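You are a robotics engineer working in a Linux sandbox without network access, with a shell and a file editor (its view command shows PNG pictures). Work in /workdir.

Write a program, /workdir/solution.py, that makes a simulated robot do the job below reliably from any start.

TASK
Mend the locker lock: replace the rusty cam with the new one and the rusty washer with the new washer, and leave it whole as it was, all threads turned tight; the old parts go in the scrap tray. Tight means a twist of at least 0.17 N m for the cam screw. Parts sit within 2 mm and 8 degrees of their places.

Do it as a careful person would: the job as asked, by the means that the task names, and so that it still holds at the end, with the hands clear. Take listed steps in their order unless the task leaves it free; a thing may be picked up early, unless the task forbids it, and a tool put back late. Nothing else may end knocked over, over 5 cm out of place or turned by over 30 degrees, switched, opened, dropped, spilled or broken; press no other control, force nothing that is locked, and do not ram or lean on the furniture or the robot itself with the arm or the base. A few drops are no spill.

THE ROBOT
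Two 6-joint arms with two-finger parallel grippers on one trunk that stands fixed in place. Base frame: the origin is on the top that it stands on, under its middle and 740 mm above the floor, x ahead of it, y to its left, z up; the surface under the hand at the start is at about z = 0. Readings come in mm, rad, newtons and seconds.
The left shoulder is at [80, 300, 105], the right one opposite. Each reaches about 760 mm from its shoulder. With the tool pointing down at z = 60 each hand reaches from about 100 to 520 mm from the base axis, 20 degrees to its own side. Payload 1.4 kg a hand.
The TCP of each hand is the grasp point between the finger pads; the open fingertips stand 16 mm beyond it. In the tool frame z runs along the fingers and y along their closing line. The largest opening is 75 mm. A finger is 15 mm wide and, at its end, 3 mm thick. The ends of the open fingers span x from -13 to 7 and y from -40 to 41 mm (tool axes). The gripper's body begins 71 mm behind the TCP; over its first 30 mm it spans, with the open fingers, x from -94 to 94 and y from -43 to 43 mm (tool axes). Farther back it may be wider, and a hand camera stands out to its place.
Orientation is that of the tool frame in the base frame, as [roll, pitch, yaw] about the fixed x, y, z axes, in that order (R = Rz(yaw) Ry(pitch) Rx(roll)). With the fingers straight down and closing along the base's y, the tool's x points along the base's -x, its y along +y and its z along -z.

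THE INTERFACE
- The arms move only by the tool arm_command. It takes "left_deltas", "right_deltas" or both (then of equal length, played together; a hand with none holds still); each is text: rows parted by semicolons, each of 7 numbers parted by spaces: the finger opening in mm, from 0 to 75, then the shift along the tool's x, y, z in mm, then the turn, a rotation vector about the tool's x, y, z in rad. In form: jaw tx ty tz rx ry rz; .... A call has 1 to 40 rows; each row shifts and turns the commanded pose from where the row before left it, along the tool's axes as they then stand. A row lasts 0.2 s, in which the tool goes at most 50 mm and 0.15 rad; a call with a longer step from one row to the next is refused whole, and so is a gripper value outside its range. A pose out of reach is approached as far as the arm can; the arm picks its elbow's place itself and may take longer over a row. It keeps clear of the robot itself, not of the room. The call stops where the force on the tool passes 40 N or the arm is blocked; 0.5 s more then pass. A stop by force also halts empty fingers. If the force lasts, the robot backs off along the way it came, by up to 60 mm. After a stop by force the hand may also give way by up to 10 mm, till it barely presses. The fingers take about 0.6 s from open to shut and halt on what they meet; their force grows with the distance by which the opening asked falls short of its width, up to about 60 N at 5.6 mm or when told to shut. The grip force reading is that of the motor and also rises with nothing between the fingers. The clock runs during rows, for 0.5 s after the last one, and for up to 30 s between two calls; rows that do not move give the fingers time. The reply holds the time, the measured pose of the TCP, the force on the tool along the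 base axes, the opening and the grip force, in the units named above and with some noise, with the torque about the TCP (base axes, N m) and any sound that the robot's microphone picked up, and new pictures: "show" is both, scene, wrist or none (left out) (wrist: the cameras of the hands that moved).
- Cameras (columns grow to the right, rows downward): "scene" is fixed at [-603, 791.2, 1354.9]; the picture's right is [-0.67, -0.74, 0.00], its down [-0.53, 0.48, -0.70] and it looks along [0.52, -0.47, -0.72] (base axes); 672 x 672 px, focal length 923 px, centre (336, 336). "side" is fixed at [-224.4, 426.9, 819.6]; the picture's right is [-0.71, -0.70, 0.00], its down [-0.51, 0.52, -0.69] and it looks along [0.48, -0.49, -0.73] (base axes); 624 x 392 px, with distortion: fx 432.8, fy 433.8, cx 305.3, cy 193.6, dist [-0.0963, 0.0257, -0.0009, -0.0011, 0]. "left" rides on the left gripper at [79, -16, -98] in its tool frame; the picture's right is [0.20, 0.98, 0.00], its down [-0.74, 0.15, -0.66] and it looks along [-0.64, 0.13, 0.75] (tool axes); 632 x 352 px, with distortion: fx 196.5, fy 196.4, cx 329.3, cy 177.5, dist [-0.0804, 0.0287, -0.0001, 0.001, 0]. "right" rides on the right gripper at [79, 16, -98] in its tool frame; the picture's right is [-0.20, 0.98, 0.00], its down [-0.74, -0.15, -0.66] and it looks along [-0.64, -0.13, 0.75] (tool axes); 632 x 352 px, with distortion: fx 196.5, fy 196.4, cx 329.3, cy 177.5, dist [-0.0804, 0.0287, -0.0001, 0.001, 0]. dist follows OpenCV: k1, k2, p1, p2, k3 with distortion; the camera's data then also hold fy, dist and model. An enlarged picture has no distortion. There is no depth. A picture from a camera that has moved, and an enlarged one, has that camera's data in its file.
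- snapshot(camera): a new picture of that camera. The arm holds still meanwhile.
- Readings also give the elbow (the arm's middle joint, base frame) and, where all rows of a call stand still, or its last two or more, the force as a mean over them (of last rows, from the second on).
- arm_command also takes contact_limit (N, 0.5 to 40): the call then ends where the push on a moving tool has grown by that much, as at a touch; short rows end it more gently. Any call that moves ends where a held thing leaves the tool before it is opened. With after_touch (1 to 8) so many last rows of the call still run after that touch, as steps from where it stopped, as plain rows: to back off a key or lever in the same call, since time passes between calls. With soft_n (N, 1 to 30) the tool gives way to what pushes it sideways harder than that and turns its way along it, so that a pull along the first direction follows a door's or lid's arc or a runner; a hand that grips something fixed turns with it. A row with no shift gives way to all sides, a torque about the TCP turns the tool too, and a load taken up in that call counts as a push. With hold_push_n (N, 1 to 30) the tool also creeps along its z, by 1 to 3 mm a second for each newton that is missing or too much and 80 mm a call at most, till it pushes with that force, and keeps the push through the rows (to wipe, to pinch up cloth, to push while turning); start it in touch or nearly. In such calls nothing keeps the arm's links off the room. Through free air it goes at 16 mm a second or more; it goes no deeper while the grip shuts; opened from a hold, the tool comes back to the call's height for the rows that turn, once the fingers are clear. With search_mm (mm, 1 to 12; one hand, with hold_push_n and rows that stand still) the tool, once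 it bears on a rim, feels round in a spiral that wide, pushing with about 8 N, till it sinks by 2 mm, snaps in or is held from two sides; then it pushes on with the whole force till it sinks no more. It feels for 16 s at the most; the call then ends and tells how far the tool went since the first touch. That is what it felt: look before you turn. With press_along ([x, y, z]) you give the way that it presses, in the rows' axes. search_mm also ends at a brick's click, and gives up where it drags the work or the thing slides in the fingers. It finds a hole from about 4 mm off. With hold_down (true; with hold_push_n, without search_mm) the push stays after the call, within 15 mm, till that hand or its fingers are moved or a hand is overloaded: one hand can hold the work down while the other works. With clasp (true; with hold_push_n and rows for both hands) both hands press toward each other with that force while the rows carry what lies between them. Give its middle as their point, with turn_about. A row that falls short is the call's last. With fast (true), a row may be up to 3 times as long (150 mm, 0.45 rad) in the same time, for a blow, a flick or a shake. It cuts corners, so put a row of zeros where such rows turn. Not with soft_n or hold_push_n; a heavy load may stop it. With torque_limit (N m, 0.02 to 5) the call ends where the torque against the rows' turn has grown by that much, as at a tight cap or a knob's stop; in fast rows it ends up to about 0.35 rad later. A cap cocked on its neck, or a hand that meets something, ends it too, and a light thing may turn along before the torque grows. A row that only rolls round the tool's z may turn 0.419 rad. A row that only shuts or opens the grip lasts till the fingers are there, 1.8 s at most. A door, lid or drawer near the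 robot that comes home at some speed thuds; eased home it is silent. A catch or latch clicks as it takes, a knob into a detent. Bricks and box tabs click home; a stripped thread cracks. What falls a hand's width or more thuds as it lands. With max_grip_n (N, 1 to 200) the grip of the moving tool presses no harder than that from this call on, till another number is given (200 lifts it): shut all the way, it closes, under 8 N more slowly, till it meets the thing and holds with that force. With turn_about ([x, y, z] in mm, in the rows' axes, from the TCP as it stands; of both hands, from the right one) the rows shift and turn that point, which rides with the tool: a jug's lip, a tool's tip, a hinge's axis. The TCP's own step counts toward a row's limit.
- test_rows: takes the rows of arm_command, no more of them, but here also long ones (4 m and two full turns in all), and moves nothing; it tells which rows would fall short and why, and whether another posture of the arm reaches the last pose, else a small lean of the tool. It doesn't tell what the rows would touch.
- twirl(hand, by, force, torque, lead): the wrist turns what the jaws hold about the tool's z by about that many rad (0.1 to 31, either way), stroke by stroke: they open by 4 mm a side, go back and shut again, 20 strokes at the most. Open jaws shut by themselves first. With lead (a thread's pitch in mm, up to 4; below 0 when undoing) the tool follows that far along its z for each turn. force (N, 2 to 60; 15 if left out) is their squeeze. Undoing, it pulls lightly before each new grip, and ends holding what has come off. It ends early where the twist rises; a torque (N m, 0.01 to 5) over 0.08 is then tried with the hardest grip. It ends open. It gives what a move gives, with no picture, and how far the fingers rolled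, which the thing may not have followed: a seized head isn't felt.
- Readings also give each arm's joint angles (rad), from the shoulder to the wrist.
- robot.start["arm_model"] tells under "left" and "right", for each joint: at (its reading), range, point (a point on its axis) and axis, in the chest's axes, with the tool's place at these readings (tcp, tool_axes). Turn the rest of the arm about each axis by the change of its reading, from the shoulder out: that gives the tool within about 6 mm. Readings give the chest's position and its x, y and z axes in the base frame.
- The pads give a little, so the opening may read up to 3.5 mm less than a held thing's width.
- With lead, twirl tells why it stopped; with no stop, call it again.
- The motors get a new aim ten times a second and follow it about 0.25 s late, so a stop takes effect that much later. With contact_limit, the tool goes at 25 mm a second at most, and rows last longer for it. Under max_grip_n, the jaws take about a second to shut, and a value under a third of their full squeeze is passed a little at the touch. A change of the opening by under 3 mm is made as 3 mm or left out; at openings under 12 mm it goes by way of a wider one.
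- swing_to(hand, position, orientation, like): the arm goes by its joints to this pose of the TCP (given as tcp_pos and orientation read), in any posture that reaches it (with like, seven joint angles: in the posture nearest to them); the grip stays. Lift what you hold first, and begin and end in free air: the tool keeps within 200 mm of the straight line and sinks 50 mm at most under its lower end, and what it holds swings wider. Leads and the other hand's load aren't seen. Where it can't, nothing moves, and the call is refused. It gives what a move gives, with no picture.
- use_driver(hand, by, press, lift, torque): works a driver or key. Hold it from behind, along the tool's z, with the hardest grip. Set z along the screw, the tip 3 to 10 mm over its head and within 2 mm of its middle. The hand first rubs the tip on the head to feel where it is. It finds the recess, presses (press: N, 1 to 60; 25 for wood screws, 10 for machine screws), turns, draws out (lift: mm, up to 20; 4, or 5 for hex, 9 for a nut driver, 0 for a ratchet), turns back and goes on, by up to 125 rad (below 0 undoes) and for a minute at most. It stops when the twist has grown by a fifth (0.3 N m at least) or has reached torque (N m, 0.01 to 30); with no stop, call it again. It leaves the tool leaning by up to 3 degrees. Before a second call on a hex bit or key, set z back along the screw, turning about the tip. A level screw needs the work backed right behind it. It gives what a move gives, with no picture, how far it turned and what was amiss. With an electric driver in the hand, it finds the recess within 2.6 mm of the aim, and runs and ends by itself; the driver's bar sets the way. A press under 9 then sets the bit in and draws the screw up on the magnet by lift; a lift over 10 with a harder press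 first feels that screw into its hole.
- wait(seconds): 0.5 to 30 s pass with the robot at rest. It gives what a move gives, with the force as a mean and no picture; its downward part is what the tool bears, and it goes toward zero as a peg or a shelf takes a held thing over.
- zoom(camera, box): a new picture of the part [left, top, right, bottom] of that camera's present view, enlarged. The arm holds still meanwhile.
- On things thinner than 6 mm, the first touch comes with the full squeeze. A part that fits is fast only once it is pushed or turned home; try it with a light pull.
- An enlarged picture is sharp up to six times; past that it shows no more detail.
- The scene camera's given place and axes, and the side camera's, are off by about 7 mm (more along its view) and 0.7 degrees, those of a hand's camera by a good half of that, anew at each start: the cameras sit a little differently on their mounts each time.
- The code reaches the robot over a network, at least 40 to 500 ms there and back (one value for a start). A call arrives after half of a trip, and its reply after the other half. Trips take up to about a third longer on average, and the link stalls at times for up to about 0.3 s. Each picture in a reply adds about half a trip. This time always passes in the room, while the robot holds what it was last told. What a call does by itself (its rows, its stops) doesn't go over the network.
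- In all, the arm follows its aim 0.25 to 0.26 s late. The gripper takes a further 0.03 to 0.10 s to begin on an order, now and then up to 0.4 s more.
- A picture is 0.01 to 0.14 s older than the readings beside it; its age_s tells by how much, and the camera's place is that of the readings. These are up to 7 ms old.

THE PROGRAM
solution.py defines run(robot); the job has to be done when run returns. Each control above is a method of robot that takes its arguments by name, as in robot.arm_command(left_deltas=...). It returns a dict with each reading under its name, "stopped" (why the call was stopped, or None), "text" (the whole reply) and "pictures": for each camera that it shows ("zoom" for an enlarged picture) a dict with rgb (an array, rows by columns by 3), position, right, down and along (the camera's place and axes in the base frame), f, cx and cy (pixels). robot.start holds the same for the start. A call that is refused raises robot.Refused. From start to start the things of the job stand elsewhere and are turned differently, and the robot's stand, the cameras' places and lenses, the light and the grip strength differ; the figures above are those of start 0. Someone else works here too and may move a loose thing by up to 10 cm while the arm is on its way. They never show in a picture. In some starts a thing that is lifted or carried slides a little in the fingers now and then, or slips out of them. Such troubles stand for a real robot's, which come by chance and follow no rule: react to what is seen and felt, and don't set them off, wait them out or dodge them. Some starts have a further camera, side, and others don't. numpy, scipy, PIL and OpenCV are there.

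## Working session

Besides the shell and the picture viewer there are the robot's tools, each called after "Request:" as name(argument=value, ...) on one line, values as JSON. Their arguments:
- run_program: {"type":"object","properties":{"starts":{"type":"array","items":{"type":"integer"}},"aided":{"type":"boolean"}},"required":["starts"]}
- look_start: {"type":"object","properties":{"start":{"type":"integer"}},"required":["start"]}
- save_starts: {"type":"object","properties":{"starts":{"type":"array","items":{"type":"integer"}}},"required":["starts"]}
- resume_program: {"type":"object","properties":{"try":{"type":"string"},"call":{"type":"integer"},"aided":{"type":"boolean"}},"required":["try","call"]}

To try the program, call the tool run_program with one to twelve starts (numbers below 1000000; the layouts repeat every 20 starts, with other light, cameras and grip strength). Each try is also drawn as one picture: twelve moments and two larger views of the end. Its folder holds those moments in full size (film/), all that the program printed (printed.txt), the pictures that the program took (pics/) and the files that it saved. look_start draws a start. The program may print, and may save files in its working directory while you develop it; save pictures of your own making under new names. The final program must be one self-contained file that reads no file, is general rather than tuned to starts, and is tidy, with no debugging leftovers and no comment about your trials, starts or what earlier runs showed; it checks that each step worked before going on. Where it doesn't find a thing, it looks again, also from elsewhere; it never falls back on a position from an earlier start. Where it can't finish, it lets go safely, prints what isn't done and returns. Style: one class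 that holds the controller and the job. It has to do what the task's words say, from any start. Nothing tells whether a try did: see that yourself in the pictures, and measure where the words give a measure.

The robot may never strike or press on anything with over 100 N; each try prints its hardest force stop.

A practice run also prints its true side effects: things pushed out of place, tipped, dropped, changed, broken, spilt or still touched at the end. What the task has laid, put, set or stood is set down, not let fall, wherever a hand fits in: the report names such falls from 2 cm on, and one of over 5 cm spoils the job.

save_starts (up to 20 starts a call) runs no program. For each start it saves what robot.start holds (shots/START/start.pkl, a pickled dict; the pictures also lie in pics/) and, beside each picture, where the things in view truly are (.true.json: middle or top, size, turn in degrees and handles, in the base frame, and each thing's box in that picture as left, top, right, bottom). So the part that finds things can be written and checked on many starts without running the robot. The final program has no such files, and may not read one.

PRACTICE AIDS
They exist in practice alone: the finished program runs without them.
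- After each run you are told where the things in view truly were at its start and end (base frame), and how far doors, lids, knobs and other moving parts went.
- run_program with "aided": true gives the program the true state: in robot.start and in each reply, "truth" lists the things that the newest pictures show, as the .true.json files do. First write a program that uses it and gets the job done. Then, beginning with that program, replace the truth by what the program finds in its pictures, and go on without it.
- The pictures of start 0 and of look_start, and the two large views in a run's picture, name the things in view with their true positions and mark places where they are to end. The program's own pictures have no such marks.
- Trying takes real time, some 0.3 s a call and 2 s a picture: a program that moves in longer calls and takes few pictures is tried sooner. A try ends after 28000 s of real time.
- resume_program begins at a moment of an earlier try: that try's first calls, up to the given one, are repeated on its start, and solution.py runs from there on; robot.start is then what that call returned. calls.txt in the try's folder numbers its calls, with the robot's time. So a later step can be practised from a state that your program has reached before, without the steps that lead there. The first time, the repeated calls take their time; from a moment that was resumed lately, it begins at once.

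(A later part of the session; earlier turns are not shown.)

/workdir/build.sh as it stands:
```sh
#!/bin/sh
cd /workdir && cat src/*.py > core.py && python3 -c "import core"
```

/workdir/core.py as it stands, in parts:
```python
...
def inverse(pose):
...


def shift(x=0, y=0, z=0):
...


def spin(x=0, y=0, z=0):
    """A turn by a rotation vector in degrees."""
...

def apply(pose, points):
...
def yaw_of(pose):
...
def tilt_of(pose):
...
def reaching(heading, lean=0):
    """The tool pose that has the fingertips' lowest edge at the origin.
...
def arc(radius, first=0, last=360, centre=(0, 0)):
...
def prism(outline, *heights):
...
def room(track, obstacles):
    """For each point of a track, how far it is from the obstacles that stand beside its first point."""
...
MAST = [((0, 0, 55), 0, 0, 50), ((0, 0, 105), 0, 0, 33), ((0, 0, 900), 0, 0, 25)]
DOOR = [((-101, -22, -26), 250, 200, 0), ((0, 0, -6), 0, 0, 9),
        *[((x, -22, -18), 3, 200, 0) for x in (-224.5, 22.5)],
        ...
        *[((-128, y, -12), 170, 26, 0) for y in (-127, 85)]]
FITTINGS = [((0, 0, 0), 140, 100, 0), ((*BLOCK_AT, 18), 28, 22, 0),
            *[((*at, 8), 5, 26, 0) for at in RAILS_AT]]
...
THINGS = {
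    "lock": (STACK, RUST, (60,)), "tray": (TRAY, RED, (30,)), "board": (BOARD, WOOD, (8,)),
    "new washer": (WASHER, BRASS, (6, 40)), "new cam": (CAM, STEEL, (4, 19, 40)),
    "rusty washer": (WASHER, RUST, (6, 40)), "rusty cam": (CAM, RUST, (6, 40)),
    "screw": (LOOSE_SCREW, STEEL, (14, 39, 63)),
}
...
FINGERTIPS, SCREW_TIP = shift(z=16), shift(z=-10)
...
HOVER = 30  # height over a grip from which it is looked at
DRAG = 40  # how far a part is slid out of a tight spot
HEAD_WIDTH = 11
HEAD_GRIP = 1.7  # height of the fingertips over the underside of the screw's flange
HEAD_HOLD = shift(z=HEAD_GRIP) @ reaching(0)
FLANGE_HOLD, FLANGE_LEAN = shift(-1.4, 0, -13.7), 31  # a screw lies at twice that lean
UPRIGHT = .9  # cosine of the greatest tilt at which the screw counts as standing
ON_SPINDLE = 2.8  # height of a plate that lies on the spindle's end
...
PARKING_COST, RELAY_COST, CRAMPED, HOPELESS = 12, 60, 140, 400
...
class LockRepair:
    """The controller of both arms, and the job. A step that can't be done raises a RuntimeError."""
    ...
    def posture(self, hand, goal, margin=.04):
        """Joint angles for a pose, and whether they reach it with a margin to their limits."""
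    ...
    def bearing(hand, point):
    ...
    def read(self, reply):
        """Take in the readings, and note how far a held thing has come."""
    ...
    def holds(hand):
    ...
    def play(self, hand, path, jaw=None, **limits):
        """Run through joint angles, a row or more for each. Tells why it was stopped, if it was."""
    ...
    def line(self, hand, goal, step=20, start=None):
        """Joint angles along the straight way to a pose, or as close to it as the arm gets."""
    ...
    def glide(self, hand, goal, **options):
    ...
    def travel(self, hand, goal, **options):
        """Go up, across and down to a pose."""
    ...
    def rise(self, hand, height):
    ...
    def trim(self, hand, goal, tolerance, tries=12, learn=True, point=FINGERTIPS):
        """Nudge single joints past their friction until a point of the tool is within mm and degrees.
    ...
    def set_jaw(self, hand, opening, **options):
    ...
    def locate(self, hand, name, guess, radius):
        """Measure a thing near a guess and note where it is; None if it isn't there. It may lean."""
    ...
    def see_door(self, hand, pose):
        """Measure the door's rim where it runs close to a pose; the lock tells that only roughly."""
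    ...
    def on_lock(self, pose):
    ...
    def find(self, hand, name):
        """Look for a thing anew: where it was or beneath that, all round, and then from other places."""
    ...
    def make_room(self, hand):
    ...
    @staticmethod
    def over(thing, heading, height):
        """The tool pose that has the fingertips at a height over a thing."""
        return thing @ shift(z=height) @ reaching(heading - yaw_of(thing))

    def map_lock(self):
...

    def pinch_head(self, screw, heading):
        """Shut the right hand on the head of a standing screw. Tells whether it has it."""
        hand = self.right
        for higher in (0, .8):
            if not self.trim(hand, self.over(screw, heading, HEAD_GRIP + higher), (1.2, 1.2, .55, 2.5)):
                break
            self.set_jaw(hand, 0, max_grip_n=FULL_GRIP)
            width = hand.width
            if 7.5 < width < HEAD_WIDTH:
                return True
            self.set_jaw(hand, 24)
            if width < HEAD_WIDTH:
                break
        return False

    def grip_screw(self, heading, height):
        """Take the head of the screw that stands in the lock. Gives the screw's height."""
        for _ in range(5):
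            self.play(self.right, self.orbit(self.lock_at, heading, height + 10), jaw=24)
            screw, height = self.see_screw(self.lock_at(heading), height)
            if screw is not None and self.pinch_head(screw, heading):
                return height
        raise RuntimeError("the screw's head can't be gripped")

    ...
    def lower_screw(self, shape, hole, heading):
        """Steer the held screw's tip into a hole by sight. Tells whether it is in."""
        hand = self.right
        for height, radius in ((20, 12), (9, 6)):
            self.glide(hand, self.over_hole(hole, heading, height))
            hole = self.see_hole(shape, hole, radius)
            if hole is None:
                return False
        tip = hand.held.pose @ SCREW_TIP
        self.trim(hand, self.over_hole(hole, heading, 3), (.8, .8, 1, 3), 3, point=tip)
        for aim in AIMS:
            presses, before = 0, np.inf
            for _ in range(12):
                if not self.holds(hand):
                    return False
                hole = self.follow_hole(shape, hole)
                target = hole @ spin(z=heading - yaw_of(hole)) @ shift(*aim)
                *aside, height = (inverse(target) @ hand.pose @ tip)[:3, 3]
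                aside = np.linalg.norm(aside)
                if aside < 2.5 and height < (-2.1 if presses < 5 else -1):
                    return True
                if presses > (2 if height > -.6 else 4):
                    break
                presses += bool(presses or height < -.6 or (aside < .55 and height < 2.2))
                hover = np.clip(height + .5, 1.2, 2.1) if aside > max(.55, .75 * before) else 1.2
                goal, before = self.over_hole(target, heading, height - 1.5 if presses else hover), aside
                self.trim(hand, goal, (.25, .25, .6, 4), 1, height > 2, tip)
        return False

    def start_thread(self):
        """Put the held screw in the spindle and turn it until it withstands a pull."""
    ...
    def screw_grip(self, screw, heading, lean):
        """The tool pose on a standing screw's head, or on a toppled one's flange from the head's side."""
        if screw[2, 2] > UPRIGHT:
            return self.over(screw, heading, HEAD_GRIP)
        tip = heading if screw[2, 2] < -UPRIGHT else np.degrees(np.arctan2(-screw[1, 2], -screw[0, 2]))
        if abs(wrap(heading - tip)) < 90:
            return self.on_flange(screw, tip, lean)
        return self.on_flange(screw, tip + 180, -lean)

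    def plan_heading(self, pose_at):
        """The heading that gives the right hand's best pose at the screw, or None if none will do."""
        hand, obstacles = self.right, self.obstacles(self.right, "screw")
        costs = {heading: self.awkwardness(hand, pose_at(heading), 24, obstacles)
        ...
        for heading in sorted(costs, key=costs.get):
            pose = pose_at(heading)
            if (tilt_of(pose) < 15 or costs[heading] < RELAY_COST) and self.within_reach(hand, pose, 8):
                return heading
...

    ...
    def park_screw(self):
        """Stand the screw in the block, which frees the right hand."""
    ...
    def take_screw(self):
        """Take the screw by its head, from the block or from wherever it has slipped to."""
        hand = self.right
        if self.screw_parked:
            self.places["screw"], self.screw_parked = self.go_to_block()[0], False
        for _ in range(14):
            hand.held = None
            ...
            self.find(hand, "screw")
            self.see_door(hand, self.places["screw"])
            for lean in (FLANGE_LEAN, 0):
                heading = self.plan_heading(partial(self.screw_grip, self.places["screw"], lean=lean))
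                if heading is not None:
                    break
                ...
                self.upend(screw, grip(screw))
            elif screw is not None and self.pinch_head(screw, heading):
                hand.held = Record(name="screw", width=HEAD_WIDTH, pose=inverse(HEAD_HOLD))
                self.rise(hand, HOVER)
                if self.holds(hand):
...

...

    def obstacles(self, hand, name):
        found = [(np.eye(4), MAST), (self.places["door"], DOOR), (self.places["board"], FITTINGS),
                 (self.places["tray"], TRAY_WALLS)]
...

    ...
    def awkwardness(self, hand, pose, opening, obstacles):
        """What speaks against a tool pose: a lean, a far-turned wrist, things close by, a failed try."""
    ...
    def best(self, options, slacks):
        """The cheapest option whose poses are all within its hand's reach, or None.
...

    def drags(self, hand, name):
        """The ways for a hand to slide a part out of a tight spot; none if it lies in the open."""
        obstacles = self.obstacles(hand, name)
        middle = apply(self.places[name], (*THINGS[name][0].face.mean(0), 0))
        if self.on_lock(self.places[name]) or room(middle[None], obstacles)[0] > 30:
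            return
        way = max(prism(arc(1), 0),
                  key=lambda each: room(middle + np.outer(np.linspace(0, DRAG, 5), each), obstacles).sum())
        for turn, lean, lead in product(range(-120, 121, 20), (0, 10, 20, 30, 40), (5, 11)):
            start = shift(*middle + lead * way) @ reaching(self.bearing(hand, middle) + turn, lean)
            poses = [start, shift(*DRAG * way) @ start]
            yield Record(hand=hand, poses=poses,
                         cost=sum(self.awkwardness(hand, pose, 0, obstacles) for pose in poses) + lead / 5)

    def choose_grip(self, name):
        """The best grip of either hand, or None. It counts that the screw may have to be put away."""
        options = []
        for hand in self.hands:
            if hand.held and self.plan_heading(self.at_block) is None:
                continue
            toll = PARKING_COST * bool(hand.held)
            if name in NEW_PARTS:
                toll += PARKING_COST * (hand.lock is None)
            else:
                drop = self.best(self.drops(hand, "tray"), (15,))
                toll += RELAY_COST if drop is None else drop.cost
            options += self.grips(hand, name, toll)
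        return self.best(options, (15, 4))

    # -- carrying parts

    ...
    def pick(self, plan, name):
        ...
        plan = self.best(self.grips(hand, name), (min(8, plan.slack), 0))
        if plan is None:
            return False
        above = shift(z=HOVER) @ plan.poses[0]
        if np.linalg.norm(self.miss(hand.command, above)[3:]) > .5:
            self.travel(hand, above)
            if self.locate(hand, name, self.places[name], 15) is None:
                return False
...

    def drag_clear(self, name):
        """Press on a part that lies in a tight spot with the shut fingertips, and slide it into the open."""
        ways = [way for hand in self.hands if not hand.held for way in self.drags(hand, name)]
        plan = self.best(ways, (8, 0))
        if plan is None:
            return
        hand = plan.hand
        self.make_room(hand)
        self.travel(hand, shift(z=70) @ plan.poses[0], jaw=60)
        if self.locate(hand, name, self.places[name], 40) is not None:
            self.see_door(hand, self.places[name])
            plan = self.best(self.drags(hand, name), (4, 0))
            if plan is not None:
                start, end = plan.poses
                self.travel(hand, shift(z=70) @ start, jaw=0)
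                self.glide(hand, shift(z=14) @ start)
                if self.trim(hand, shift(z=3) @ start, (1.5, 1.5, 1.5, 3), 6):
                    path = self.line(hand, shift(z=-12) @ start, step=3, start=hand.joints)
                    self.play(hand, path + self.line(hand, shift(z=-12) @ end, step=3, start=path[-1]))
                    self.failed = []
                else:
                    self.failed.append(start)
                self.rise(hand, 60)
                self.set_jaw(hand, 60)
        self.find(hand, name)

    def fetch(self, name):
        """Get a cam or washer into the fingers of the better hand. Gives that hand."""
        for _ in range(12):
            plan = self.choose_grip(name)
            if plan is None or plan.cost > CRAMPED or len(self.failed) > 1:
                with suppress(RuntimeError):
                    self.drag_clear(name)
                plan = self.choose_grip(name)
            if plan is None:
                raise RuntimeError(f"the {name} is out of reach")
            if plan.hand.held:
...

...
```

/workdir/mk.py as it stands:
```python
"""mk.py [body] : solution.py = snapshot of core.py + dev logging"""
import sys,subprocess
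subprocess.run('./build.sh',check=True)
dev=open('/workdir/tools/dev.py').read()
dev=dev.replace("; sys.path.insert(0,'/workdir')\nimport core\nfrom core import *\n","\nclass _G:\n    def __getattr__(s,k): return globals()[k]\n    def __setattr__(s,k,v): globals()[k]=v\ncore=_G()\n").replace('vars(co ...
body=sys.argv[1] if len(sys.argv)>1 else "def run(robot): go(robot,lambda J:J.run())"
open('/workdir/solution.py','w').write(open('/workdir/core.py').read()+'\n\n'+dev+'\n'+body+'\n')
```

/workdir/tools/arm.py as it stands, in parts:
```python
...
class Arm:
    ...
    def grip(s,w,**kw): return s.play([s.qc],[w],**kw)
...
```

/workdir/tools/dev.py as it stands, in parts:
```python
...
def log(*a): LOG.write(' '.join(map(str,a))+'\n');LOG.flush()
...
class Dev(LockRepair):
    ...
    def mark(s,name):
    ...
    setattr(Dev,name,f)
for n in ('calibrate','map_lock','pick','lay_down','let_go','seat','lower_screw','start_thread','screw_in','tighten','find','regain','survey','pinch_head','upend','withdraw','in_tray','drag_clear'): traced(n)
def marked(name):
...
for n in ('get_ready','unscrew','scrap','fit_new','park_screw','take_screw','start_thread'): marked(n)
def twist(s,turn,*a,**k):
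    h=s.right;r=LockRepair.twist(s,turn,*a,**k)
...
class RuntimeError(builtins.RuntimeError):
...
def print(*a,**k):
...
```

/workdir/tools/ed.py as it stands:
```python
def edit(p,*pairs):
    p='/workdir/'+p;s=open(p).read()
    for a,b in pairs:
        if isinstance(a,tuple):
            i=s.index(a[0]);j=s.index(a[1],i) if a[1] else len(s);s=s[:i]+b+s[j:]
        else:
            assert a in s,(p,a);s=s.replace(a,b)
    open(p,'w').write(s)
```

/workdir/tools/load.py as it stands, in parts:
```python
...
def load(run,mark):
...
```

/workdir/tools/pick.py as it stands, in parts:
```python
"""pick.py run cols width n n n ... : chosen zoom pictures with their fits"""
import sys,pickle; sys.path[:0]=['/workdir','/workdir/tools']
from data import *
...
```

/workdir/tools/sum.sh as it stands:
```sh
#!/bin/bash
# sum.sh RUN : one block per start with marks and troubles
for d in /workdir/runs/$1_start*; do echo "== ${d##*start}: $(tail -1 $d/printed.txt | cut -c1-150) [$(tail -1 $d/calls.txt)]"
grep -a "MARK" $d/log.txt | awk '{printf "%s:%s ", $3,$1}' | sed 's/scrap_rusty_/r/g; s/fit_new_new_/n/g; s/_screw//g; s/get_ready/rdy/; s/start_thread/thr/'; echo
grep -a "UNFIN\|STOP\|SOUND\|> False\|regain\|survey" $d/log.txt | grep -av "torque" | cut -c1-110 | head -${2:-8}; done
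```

View /tmp/t1.png

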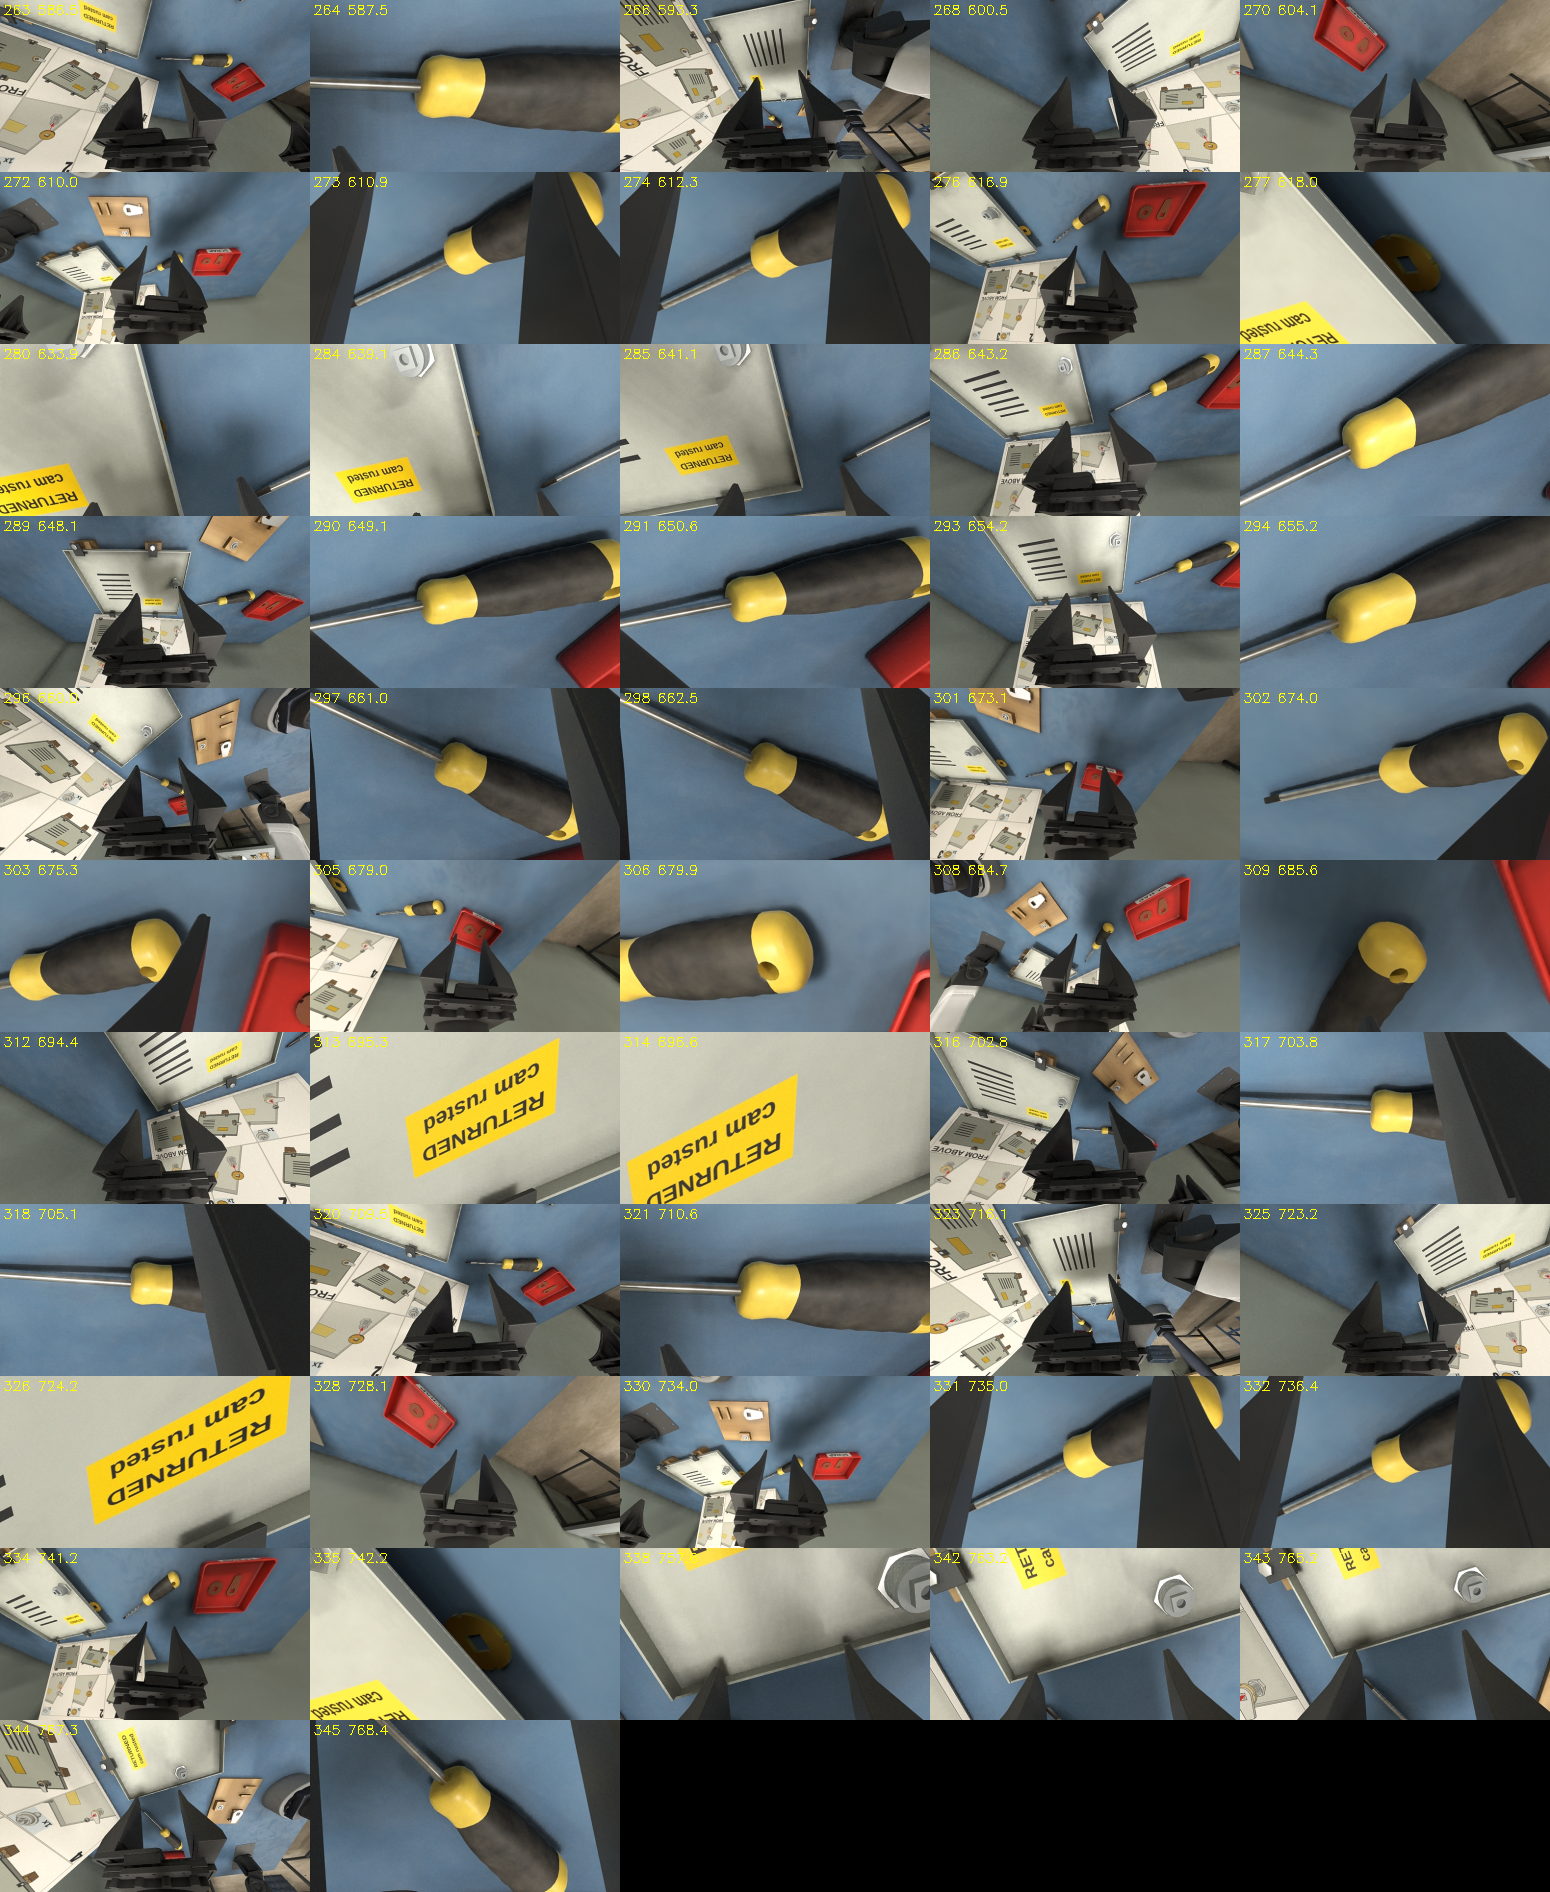

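```bash
cd /workdir; cp -r src /tmp/src_074; grep -n "def \(over\|pinch_head\|screw_grip\|take_screw\|drags\|drag_clear\|fetch\|put_screw_back\|keep_screw\)\b" src/*.py; grep -n "^DRAG\|^FLANGE_HOLD" src/*.py; cat > /tmp/e13.py <<'E'
import sys,glob; sys.path.insert(0,'/workdir/tools')
from ed import edit
def e(a,b):
    key=a[0] if isinstance(a,tuple) else a
    fs=[f for f in glob.glob('/workdir/src/*.py') if key in open(f).read()]
    assert len(fs)==1,(key,fs)
    edit(fs[0][9:],(a,b))
e('''DRAG = 40  # how far a part is slid out of a tight spot
''','''DRAG = 40  # how far a part is slid out of a tight spot, and out from under the door beyond that
OPEN_FINGER = 40.5  # from the TCP to the outside of a fully open fingertip
''')
e('''HEAD_HOLD = shift(z=HEAD_GRIP) @ reaching(0)
''','''HEAD_HOLD = shift(z=HEAD_GRIP) @ reaching(0)
HEAD_LEANS = (0, 6, 12)  # a hand that leans reaches a screw that stands farther out
''')
e('''    def over(thing, heading, height):
        """The tool pose that has the fingertips at a height over a thing."""
        return thing @ shift(z=height) @ reaching(heading - yaw_of(thing))
''','''    def over(thing, heading, height, lean=0):
        """The tool pose that has the fingertips at a height over a thing."""
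        return thing @ shift(z=height) @ reaching(heading - yaw_of(thing), lean)
''')
e('''    def pinch_head(self, screw, heading):
        """Shut the right hand on the head of a standing screw. Tells whether it has it."""
        hand = self.right
        for higher in (0, .8):
            if not self.trim(hand, self.over(screw, heading, HEAD_GRIP + higher), (1.2, 1.2, .55, 2.5)):
''','''    def pinch_head(self, grip):
        """Shut the right hand at a pose on the head of a standing screw. Tells whether it has it."""
        hand = self.right
        for higher in (0, .8):
            if not self.trim(hand, shift(z=higher) @ grip, (1.2, 1.2, .55, 2.5)):
''')
e('''            if screw is not None and self.pinch_head(screw, heading):
                return height''','''            if screw is not None and self.pinch_head(self.over(screw, heading, HEAD_GRIP)):
                return height''')
e('''            return self.over(screw, heading, HEAD_GRIP)
''','''            return self.over(screw, heading, HEAD_GRIP, min(lean, max(HEAD_LEANS)))
''')
e('''            self.see_door(hand, self.places["screw"])
            for lean in (FLANGE_LEAN, 0):
                heading = self.plan_heading(partial(self.screw_grip, self.places["screw"], lean=lean))
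''','''            screw = self.places["screw"]
            self.see_door(hand, screw)
            for lean in HEAD_LEANS if screw[2, 2] > UPRIGHT else (FLANGE_LEAN, 0):
                heading = self.plan_heading(partial(self.screw_grip, screw, lean=lean))
''')
e('''            elif screw is not None and self.pinch_head(screw, heading):
                hand.held = Record(name="screw", width=HEAD_WIDTH, pose=inverse(HEAD_HOLD))
''','''            elif screw is not None and self.pinch_head(grip(screw)):
                hold = inverse(grip(screw)) @ screw @ spin(z=heading - yaw_of(screw))
                hand.held = Record(name="screw", width=HEAD_WIDTH, pose=hold)
''')
e('''            if (tilt_of(pose) < 15 or costs''','''            if (tilt_of(pose) < 20 or costs''')
e('''        if self.screw_parked:
            self.take_screw()
        self.start_thread()''','''        if not self.holds(self.right):
            self.take_screw()
        self.start_thread()''')
e(('''    def drags(self, hand, name):''','''    def choose_grip('''),'''    def drags(self, hand, name):
        """The ways for a hand to slide a part out of a tight spot; none if it lies in the open.

        The shut fingertips press on it, or one open finger that leans sideways to get under the door.
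        """
        obstacles = self.obstacles(hand, name)
        middle = apply(self.places[name], (*THINGS[name][0].face.mean(0), 0))
        free = room(middle[None], obstacles)[0]
        if self.on_lock(self.places[name]) or free > 30:
            return
        way = max(prism(arc(1), 0),
                  key=lambda each: room(middle + np.outer(np.linspace(0, DRAG, 5), each), obstacles).sum())
        out, covered = shift(*(DRAG - min(free, 0)) * way), free < -6
        for turn, lean, lead in product(range(-120, 121, 20), (0, 10, 20, 30, 40), (5, 11)):
            start = shift(*middle + lead * way) @ reaching(self.bearing(hand, middle) + turn, lean)
            poses = [start, out @ start]
            cost = sum(self.awkwardness(hand, pose, 0, obstacles) for pose in poses)
            yield Record(hand=hand, poses=poses, opening=0, cost=cost + lead / 5 + HOPELESS * covered,
                         outlook=shift(z=70) @ start)
        if covered:
            obstacles = self.obstacles(hand, name, DOOR_POSTS)
            for turn, slope, heading in product(range(-45, 46, 15), (48, 56), (90, -90)):
                leaning = spin(z=np.degrees(np.arctan2(way[1], way[0])) + turn) @ spin(y=slope)
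                start = shift(*middle + 8 * way) @ leaning @ shift(-OPEN_FINGER) @ reaching(heading)
                poses = [start, out @ start]
                cost = max(self.awkwardness(hand, pose, 75, obstacles) for pose in poses)
                yield Record(hand=hand, poses=poses, opening=75, cost=cost + (turn / 12) ** 2,
                             outlook=shift(z=25) @ poses[1])

''')
e('''    def obstacles(self, hand, name):
        found = [(np.eye(4), MAST), (self.places["door"], DOOR), (self.places["board"], FITTINGS),''','''    def obstacles(self, hand, name, door=DOOR):
        found = [(np.eye(4), MAST), (self.places["door"], door), (self.places["board"], FITTINGS),''')
e(('''DOOR = [((-101, -22, -26), 250, 200, 0)''','''FITTINGS = '''),'''DOOR_POSTS = [((0, 0, -6), 0, 0, 9), *[((-128, y, -12), 170, 26, 0) for y in (-127, 85)]]
DOOR = [((-101, -22, -26), 250, 200, 0), *DOOR_POSTS,
        *[((x, -22, -18), 3, 200, 0) for x in (-224.5, 22.5)],
        *[((-101, y, -18), 250, 3, 0) for y in (-120.5, 76.5)]]
''')
e(('''    def drag_clear(self, name):''','''    def fetch('''),'''    def drag_clear(self, name):
        """Press on a part that lies in a tight spot, and slide it into the open."""
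        ways = [way for hand in self.hands if not hand.held for way in self.drags(hand, name)]
        plan = self.best(ways, (8, 0))
        if plan is None:
            return
        hand = plan.hand
        self.make_room(hand)
        self.travel(hand, shift(z=15) @ plan.outlook, jaw=75)
        self.glide(hand, plan.outlook)
        if self.locate(hand, name, self.places[name], 40) is None:
            self.failed.append(plan.poses[0])
        else:
            self.see_door(hand, self.places[name])
            self.drag(self.best(self.drags(hand, name), (4, 0)), name)
        self.find(hand, name)

    def drag(self, plan, name):
        """Reach in to a part along the way that it is to go, press on it and draw it back."""
        if plan is None:
            return
        hand, (start, end), known = plan.hand, plan.poses, self.places[name]
        self.travel(hand, shift(z=50) @ end, jaw=plan.opening)
        self.glide(hand, shift(z=14) @ end)
        if plan.opening and self.locate(hand, name, known, 15) is not None:
            start, end = (shift(*(self.places[name] - known)[:3, 3]) @ pose for pose in plan.poses)
        self.glide(hand, shift(z=11) @ start)
        near = self.trim(hand, shift(z=3) @ start, (1.5, 1.5, 1.5, 3), 6, point=inverse(start) @ plan.touch)
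        self.failed = [] if near else self.failed + [start]
        press = shift(z=-12 if near else 11)
        path = self.line(hand, press @ start, step=3, start=hand.joints)
        self.play(hand, path + self.line(hand, press @ end, step=3, start=path[-1]))
        self.rise(hand, 60)
        self.set_jaw(hand, 60)

''')
e('''point=inverse(start) @ plan.touch)''','''point=tip)''')
e('''        near = self.trim(hand, shift(z=3) @ start''','''        tip = FINGERTIPS @ shift(y=np.sign(-start[2, 1]) * OPEN_FINGER * bool(plan.opening))
        near = self.trim(hand, shift(z=3) @ start''')
e('''            if plan is None:
                raise RuntimeError(f"the {name} is out of reach")
            if plan.hand.held:
                self.park_screw()
                continue
''','''            if (plan.hand if plan else self.right).held:
                self.park_screw()
                continue
            if plan is None:
                raise RuntimeError(f"the {name} is out of reach")
''')
E
python3 /tmp/e13.py; ./build.sh; awk 'length>112' core.py
cat > /tmp/r2.py <<'E'
import sys,pickle,time; sys.path[:0]=['/workdir','/workdir/tools']
from core import *
np.set_printoptions(precision=2,suppress=True,linewidth=200)
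class R:
    start=pickle.load(open('/workdir/shots/8/start.pkl','rb'));Refused=ValueError
    def test_rows(s,**k): return {'text':''}
R.start.setdefault('stopped',None)
J=LockRepair(R())
def case(lock,w,board=(135,-10,-108)):
    L=shift(*lock,60)@spin(z=-90)
    J.places=dict(lock=L,door=L,board=shift(*board[:2],8)@spin(z=board[2]),tray=shift(359,221,30));J.places['new washer']=shift(*w,3)
    t=time.time();p=J.best([w for h in J.hands for w in J.drags(h,'new washer')],(8,0));g=J.choose_grip('new washer')
    print(lock,w,p and (p.hand.name,p.opening,round(p.cost),round(tilt_of(p.poses[0])),round(yaw_of(p.poses[0])),p.poses[0][:3,3],(p.poses[1]-p.poses[0])[:2,3],p.poses[0][:3,2],J.posture(p.hand,p.poses[0])[0]),'grip',g and round(g.cost),round(time.time()-t,1))
case((250,-140),(316,-133));case((250,-140),(316,-145));case((250,-140),(280,-133));case((250,-140),(316,-118));case((300,-190),(340,-185));case((300,-40),(250,-35));case((300,-90),(238,-120));case((300,-190),(238,-220));case((300,-90),(262,-85))
E
python3 /tmp/r2.py
```

```text
src/70_screw.py:16:    def over(thing, heading, height):
src/70_screw.py:90:    def pinch_head(self, screw, heading):
src/70_screw.py:260:    def screw_grip(self, screw, heading, lean):
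src/70_screw.py:347:    def take_screw(self):
src/70_screw.py:374:    def keep_screw(self):
src/75_parts.py:91:    def drags(self, hand, name):
src/75_parts.py:186:    def drag_clear(self, name):
src/75_parts.py:212:    def fetch(self, name):
src/90_job.py:36:    def put_screw_back(self):
src/50_controller.py:11:DRAG = 40  # how far a part is slid out of a tight spot
src/50_controller.py:15:FLANGE_HOLD, FLANGE_LEAN = shift(-1.4, 0, -13.7), 31  # a screw lies at twice that lean
(250, -140) (316, -133) ('right', 0, 560, 0, 173, array([ 329.16, -133.17,   19.  ]), array([51.23,  0.  ]), array([ 0., -0., -1.]), array([0.48, 0.38, 1.81, 0.96, 1.57, 0.6 ])) grip 192 2.9
(250, -140) (316, -145) ('right', 0, 538, 10, -89, array([ 327.76, -144.76,   19.97]), array([51.23,  0.  ]), array([-0.  ,  0.17, -0.98]), array([ 0.57,  0.22,  1.99,  0.84,  1.42, -1.02])) grip 175 2.9
(250, -140) (280, -133) ('right', 75, 95, 48, 135, array([ 292.51, -131.24,   43.8 ]), array([  0., -71.]), array([ 0.53,  0.53, -0.67]), array([ 0.28, -0.37,  2.79, -0.04,  1.2 ,  1.21])) grip 270 2.4
(250, -140) (316, -118) ('right', 0, 562, 0, -165, array([ 329.03, -119.07,   19.  ]), array([50.79, -6.69]), array([ 0.,  0., -1.]), array([0.55, 0.43, 1.73, 0.98, 1.57, 0.29])) grip 233 2.8
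(300, -190) (340, -185) ('right', 75, 81, 48, -165, array([ 338.19, -177.95,   43.8 ]), array([  0., -69.]), array([-0.19,  0.72, -0.67]), array([ 0.04,  0.49,  1.78,  1.11,  0.76, -0.33])) grip 236 2.5
(300, -40) (250, -35) ('right', 75, 77, 48, 180, array([252.17, -27.79,  43.8 ]), array([  0., -69.]), array([ 0.  ,  0.74, -0.67]), array([0.56, 0.07, 2.38, 0.16, 0.89, 0.75])) grip 259 2.4
(300, -90) (238, -120) ('right', 0, 15, 10, -175, array([ 239.01, -130.98,   19.97]), array([  0., -40.]), array([ 0.17,  0.02, -0.98]), array([ 0.72, -0.01,  2.25,  0.76,  1.67,  0.62])) grip 124 2.4
(300, -190) (238, -220) ('right', 0, 15, 10, -176, array([ 239.01, -230.98,   19.97]), array([  0., -40.]), array([ 0.17,  0.01, -0.98]), array([ 0.35, -0.23,  2.44,  0.76,  1.62,  0.27])) grip 124 2.4
(300, -90) (262, -85) ('right', 75, 77, 48, 180, array([264.17, -77.79,  43.8 ]), array([  0., -69.]), array([ 0.  ,  0.74, -0.67]), array([0.38, 0.05, 2.38, 0.33, 0.81, 0.54])) grip 262 2.5
```

```bash
cd /workdir; sed -i 's/@spin(z=-90)/@spin(z=90)/' /tmp/r2.py; python3 /tmp/r2.py
```

```text
(250, -140) (316, -133) ('left', 75, 77, 48, -180, array([ 318.17, -140.21,   43.8 ]), array([ 0., 57.]), array([ 0.  , -0.74, -0.67]), array([0.81, 0.58, 1.69, 0.19, 1.03, 1.  ])) grip 208 2.5
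(250, -140) (316, -145) ('left', 75, 77, 48, -180, array([ 318.17, -152.21,   43.8 ]), array([ 0., 69.]), array([ 0.  , -0.74, -0.67]), array([0.83, 0.61, 1.64, 0.2 , 1.04, 1.02])) grip 256 2.5
(250, -140) (280, -133) ('left', 75, 84, 48, 15, array([ 283.35, -140.05,   43.8 ]), array([ 0., 57.]), array([ 0.19, -0.72, -0.67]), array([ 1.15,  0.33,  2.11, -0.14,  1.45, -1.68])) grip 251 2.6
(250, -140) (316, -118) ('right', 0, 50, 0, 175, array([ 318.16, -107.11,   19.  ]), array([ 0., 42.]), array([ 0., -0., -1.]), array([0.56, 0.39, 1.78, 0.97, 1.57, 0.64])) grip 170 2.4
(300, -190) (340, -185) ('left', 75, 79, 48, -180, array([ 342.17, -192.21,   43.8 ]), array([ 0., 59.]), array([ 0.  , -0.74, -0.67]), array([0.85, 0.78, 1.36, 0.31, 1.06, 1.04])) grip 234 2.4
(300, -40) (250, -35) ('left', 75, 78, 48, -180, array([252.17, -42.21,  43.8 ]), array([ 0., 59.]), array([ 0.  , -0.74, -0.67]), array([0.75, 0.21, 2.24, 0.05, 0.99, 0.95])) grip 206 2.5
(300, -90) (238, -120) ('left', 75, 95, 48, 60, array([ 243.51, -126.75,   43.8 ]), array([-54.83,  14.69]), array([ 0.64, -0.37, -0.67]), array([ 1.44,  0.49,  1.82,  0.23,  2.2 , -0.86])) grip 225 2.5
(300, -190) (238, -220) ('left', 75, 85, 48, 45, array([ 240.81, -229.67,   43.8 ]), array([-54.83,  14.69]), array([ 0.53, -0.53, -0.67]), array([ 1.44,  0.72,  1.47,  0.23,  2.04, -1.1 ])) grip 224 2.5
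(300, -90) (262, -85) ('left', 75, 78, 48, -180, array([264.17, -92.21,  43.8 ]), array([ 0., 59.]), array([ 0.  , -0.74, -0.67]), array([0.83, 0.35, 2.06, 0.05, 1.04, 1.02])) grip 217 2.6
```

```bash
cd /workdir; sed -i "s/'in_tray','drag_clear')/'in_tray','drag_clear','drag')/" tools/dev.py; python3 - <<'E'
import sys; sys.path.insert(0,'/workdir/tools')
from ed import edit
edit('tools/dev.py',("def twist(s,turn","""def drag_clear(s,name):
    s.nd=getattr(s,'nd',0)+1;s.mark('drag%d'%s.nd)
    if s.nd>3: raise KeyError('enough')
    LockRepair.drag_clear(s,name);log(s.robot.n,'drag_clear',s.places[name][:3,3])
Dev.drag_clear=drag_clear
def twist(s,turn"""))
E
python3 mk.py; python3 -c "import ast;ast.parse(open('/workdir/solution.py').read())"
```

```text
(no output)
```

Request:
run_program(starts=[183,188])

```text
start 183: the program ran to its end; ended at 895 s after 488 calls; force stops 0; side effects: none; picture: runs/075_start183/film.png
truly, at the start (base frame, mm): new washer middle [187.0, 101.0, 2.0], turned -68.0 degrees; new cam middle [268.0, 174.0, 18.0], turned -98.0 degrees; cam screw middle [300.0, -40.0, 57.0], turned -90.0 degrees; rusty cam middle [300.0, -29.0, 58.0], turned -90.0 degrees; rusty washer middle [300.0, -40.0, 55.0], turned -90.0 degrees; scrap tray top [301.0, 326.0, 4.0], turned -69.0 degrees; red scrap tray middle [301.0, 326.0, 15.0], turned -69.0 degrees; leaflet middle [574.0, -256.0, 133.0], turned -97.0 degrees; spares board middle [288.0, 137.0, 10.0], turned -98.0 degrees; cross screwdriver middle [383.0, 75.0, 15.0], turned -89.0 degrees
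truly, at the end (base frame, mm): new washer middle [300.0, -40.0, 55.0], turned -92.0 degrees; new cam middle [301.0, -30.0, 58.0], turned -92.0 degrees; cam screw middle [300.0, -40.0, 57.0], turned 70.0 degrees; rusty cam middle [284.0, 349.0, 6.0], turned 11.0 degrees; rusty washer middle [309.0, 313.0, 6.0], turned 31.0 degrees; scrap tray top [301.0, 326.0, 4.0], turned -69.0 degrees; red scrap tray middle [301.0, 326.0, 15.0], turned -69.0 degrees; leaflet middle [574.0, -256.0, 133.0], turned -97.0 degrees; spares board middle [288.0, 137.0, 10.0], turned -98.0 degrees; cross screwdriver middle [383.0, 75.0, 15.0], turned -89.0 degrees
Done: the lock is mended and the old parts are in the tray.

start 188: the program ran to its end; ended at 1064 s after 515 calls; force stops 0; side effects: none; picture: runs/075_start188/film.png
truly, at the start (base frame, mm): new washer middle [238.0, -83.0, 2.0], turned -9.0 degrees; new cam middle [122.0, 30.0, 18.0], turned -108.0 degrees; cam screw middle [250.0, -140.0, 57.0], turned -90.0 degrees; rusty cam middle [250.0, -129.0, 58.0], turned -90.0 degrees; rusty washer middle [250.0, -140.0, 55.0], turned -90.0 degrees; scrap tray top [359.0, 221.0, 4.0], turned -103.0 degrees; red scrap tray middle [359.0, 221.0, 15.0], turned -103.0 degrees; leaflet middle [532.0, -248.0, 133.0], turned -94.0 degrees; cross screwdriver middle [339.0, 24.0, 15.0], turned -69.0 degrees; spares board middle [135.0, -10.0, 10.0], turned -108.0 degrees
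truly, at the end (base frame, mm): new washer middle [250.0, -140.0, 55.0], turned -3.0 degrees; new cam middle [250.0, -130.0, 58.0], turned -92.0 degrees; cam screw middle [250.0, -140.0, 57.0], turned 71.0 degrees; rusty cam middle [358.0, 242.0, 6.0], turned 3.0 degrees; rusty washer middle [356.0, 204.0, 6.0], turned -16.0 degrees; scrap tray top [359.0, 221.0, 4.0], turned -103.0 degrees; red scrap tray middle [359.0, 221.0, 15.0], turned -103.0 degrees; leaflet middle [532.0, -248.0, 133.0], turned -94.0 degrees; cross screwdriver middle [339.0, 24.0, 15.0], turned -69.0 degrees
Done: the lock is mended and the old parts are in the tray.
```

```bash
cd /workdir; tools/sum.sh 075 20; grep -a "drag" runs/075_start188/log.txt | cut -c1-160;  grep -a "pinch_head\|upend\|find" runs/075_start183/log.txt | tail -22 | cut -c1-120
```

```text
== 183: Done: the lock is mended and the old parts are in the tray. [488 895.2 s arm_command]
rdy:34 unscrew:151 rcam:186 rwasher:223 nwasher:271 ncam:337 thr:364 
22 survey ['.', 'right'] ->  w 60.1 60.1 t 27.4
== 188: Done: the lock is mended and the old parts are in the tray. [515 1063.8 s arm_command]
rdy:26 unscrew:122 rcam:163 rwasher:197 park:233 nwasher:290 ncam:366 take:386 thr:407 
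67 pinch_head ['.'] -> True w 60.1 9.0 t 113.4
83 pinch_head ['.'] -> True w 60.1 9.0 t 143.0
93 pinch_head ['.'] -> True w 60.1 9.4 t 164.9
101 pinch_head ['.'] -> True w 60.1 9.4 t 184.2
109 pinch_head ['.'] -> True w 60.1 9.0 t 203.5
119 pinch_head ['.'] -> True w 60.1 9.0 t 225.4
126 pinch_head ['.'] -> True w 60.1 9.4 t 243.6
139 pinch_head ['.'] -> True w 60.1 9.4 t 269.3
150 pinch_head ['.'] -> True w 60.1 9.0 t 292.4
186 find ['left', 'tray'] ->  w 33.8 9.0 t 360.6
223 find ['left', 'tray'] ->  w 41.8 9.0 t 419.0
375 pinch_head ['.'] -> True w 35.6 9.4 t 640.5
382 pinch_head ['.'] -> True w 35.6 9.0 t 661.0
399 pinch_head ['.'] -> True w 35.6 9.0 t 694.8
409 pinch_head ['.'] -> True w 35.6 9.4 t 719.9
415 pinch_head ['.'] -> True w 35.6 9.0 t 737.5
422 pinch_head ['.'] -> True w 35.6 9.0 t 757.1
430 pinch_head ['.'] -> True w 35.6 9.4 t 777.1
438 pinch_head ['.'] -> True w 35.6 9.0 t 797.4
445 pinch_head ['.'] -> True w 35.6 9.0 t 816.5
462 pinch_head ['.'] -> True w 35.6 9.0 t 847.0
477 pinch_head ['.'] -> True w 35.6 9.4 t 871.5
```

```bash
cd /workdir; ls runs/075_start188/*.pkl runs/075_start183/*.pkl | tr '\n' ' '; python3 mk.py "def fresh(J):
    J.failed=[]
    for h in J.hands: h.held=None
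    J.read(J.robot.wait(seconds=.5))
    for h in J.hands: h.jaw=round(h.width)
    J.aim_here()
def a(J):
    fresh(J); J.places['screw']=shift(393,-115,42); J.take_screw(); J.start_thread(); J.grip_screw(max(J.ring),5.5)
def b(J):
    fresh(J); J.fit_new('new washer')
def run(robot):
    if robot.start['right_gripper_width']<40: go(robot,a,'/workdir/runs/075_start183/unscrew.pkl')
    else: go(robot,b,'/workdir/runs/075_start188/park_screw.pkl')"
```

```text
runs/075_start183/fit_new_new_cam.pkl runs/075_start183/fit_new_new_washer.pkl runs/075_start183/fits.pkl runs/075_start183/get_ready.pkl runs/075_start183/scrap_rusty_cam.pkl runs/075_start183/scrap_rusty_washer.pkl runs/075_start183/start_thread.pkl runs/075_start183/unscrew.pkl runs/075_start188/fit_new_new_cam.pkl runs/075_start188/fit_new_new_washer.pkl runs/075_start188/fits.pkl runs/075_start188/get_ready.pkl runs/075_start188/park_screw.pkl runs/075_start188/scrap_rusty_cam.pkl runs/075_start188/scrap_rusty_washer.pkl runs/075_start188/start_thread.pkl runs/075_start188/take_screw.pkl runs/075_start188/unscrew.pkl 
```

Request:
resume_program(try="074_start188", call=225)

```text
start 188: the program ran to its end; ended at 639 s after 67 calls; force stops 0; side effects: none; picture: runs/076_start188/film.png
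truly, at the start (base frame, mm): new washer middle [238.0, -83.0, 2.0], turned -9.0 degrees; new cam middle [122.0, 30.0, 18.0], turned -108.0 degrees; cam screw middle [250.0, -140.0, 57.0], turned -90.0 degrees; rusty cam middle [250.0, -129.0, 58.0], turned -90.0 degrees; rusty washer middle [250.0, -140.0, 55.0], turned -90.0 degrees; scrap tray top [359.0, 221.0, 4.0], turned -103.0 degrees; red scrap tray middle [359.0, 221.0, 15.0], turned -103.0 degrees; leaflet middle [532.0, -248.0, 133.0], turned -94.0 degrees; cross screwdriver middle [339.0, 24.0, 15.0], turned -69.0 degrees; spares board middle [135.0, -10.0, 10.0], turned -108.0 degrees
truly, at the end (base frame, mm): new washer middle [316.0, -133.0, 2.0], turned -8.0 degrees; new cam middle [122.0, 30.0, 18.0], turned -108.0 degrees; rusty cam middle [361.0, 245.0, 6.0], turned -11.0 degrees; rusty washer middle [355.0, 203.0, 6.0], turned -31.0 degrees; scrap tray top [359.0, 221.0, 4.0], turned -103.0 degrees; red scrap tray middle [359.0, 221.0, 15.0], turned -103.0 degrees; leaflet middle [532.0, -248.0, 133.0], turned -94.0 degrees; cross screwdriver middle [339.0, 24.0, 15.0], turned -69.0 degrees; spares board middle [135.0, -10.0, 10.0], turned -108.0 degrees
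olution.py", line 1867, in f
    r=getattr(LockRepair,name)(s,*a);s.mark('_'.join([name,*a]).replace(' ','_'));return r
  File "solution.py", line 1745, in fit_new
    hand = self.fetch(name)
  File "solution.py", line 1558, in fetch
    self.find(plan.hand, name)
    ~~~~~~~~~^^^^^^^^^^^^^^^^^
  File "solution.py", line 1861, in f
    r=getattr(LockRepair,name)(s,*a,**k)
  File "solution.py", line 914, in find
    self.survey([name], hand)
    ~~~~~~~~~~~^^^^^^^^^^^^^^
  File "solution.py", line 1861, in f
    r=getattr(LockRepair,name)(s,*a,**k)
  File "solution.py", line 898, in survey
    raise RuntimeError("not found: " + ", ".join(names))
<run_path>.RuntimeError: not found: new washer
```

Request:
resume_program(try="074_start183", call=196)

```text
start 183: the program ran to its end; ended at 509 s after 82 calls; force stops 0; side effects: none; picture: runs/077_start183/film.png
truly, at the start (base frame, mm): new washer middle [187.0, 101.0, 2.0], turned -68.0 degrees; new cam middle [268.0, 174.0, 18.0], turned -98.0 degrees; cam screw middle [300.0, -40.0, 57.0], turned -90.0 degrees; rusty cam middle [300.0, -29.0, 58.0], turned -90.0 degrees; rusty washer middle [300.0, -40.0, 55.0], turned -90.0 degrees; scrap tray top [301.0, 326.0, 4.0], turned -69.0 degrees; red scrap tray middle [301.0, 326.0, 15.0], turned -69.0 degrees; leaflet middle [574.0, -256.0, 133.0], turned -97.0 degrees; spares board middle [288.0, 137.0, 10.0], turned -98.0 degrees; cross screwdriver middle [383.0, 75.0, 15.0], turned -89.0 degrees
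truly, at the end (base frame, mm): new washer middle [187.0, 101.0, 2.0], turned -68.0 degrees; new cam middle [268.0, 174.0, 18.0], turned -98.0 degrees; cam screw middle [393.0, -115.0, 37.0], turned 47.0 degrees; rusty cam middle [300.0, -30.0, 59.0], turned -90.0 degrees; rusty washer middle [300.0, -40.0, 56.0], turned -90.0 degrees; scrap tray top [301.0, 326.0, 4.0], turned -69.0 degrees; red scrap tray middle [301.0, 326.0, 15.0], turned -69.0 degrees; spares board middle [288.0, 137.0, 10.0], turned -98.0 degrees; cross screwdriver middle [383.0, 75.0, 15.0], turned -89.0 degrees; leaflet middle [574.0, -256.0, 133.0], turned -97.0 degrees
                                                    ~~~~~~~~~~~~^^
  File "solution.py", line 1867, in f
    r=getattr(LockRepair,name)(s,*a);s.mark('_'.join([name,*a]).replace(' ','_'));return r
  File "solution.py", line 1279, in take_screw
    self.find(hand, "screw")
    ~~~~~~~~~^^^^^^^^^^^^^^^
  File "solution.py", line 1861, in f
    r=getattr(LockRepair,name)(s,*a,**k)
  File "solution.py", line 914, in find
    self.survey([name], hand)
    ~~~~~~~~~~~^^^^^^^^^^^^^^
  File "solution.py", line 1861, in f
    r=getattr(LockRepair,name)(s,*a,**k)
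  File "solution.py", line 898, in survey
    raise RuntimeError("not found: " + ", ".join(names))
<run_path>.RuntimeError: not found: screw
```

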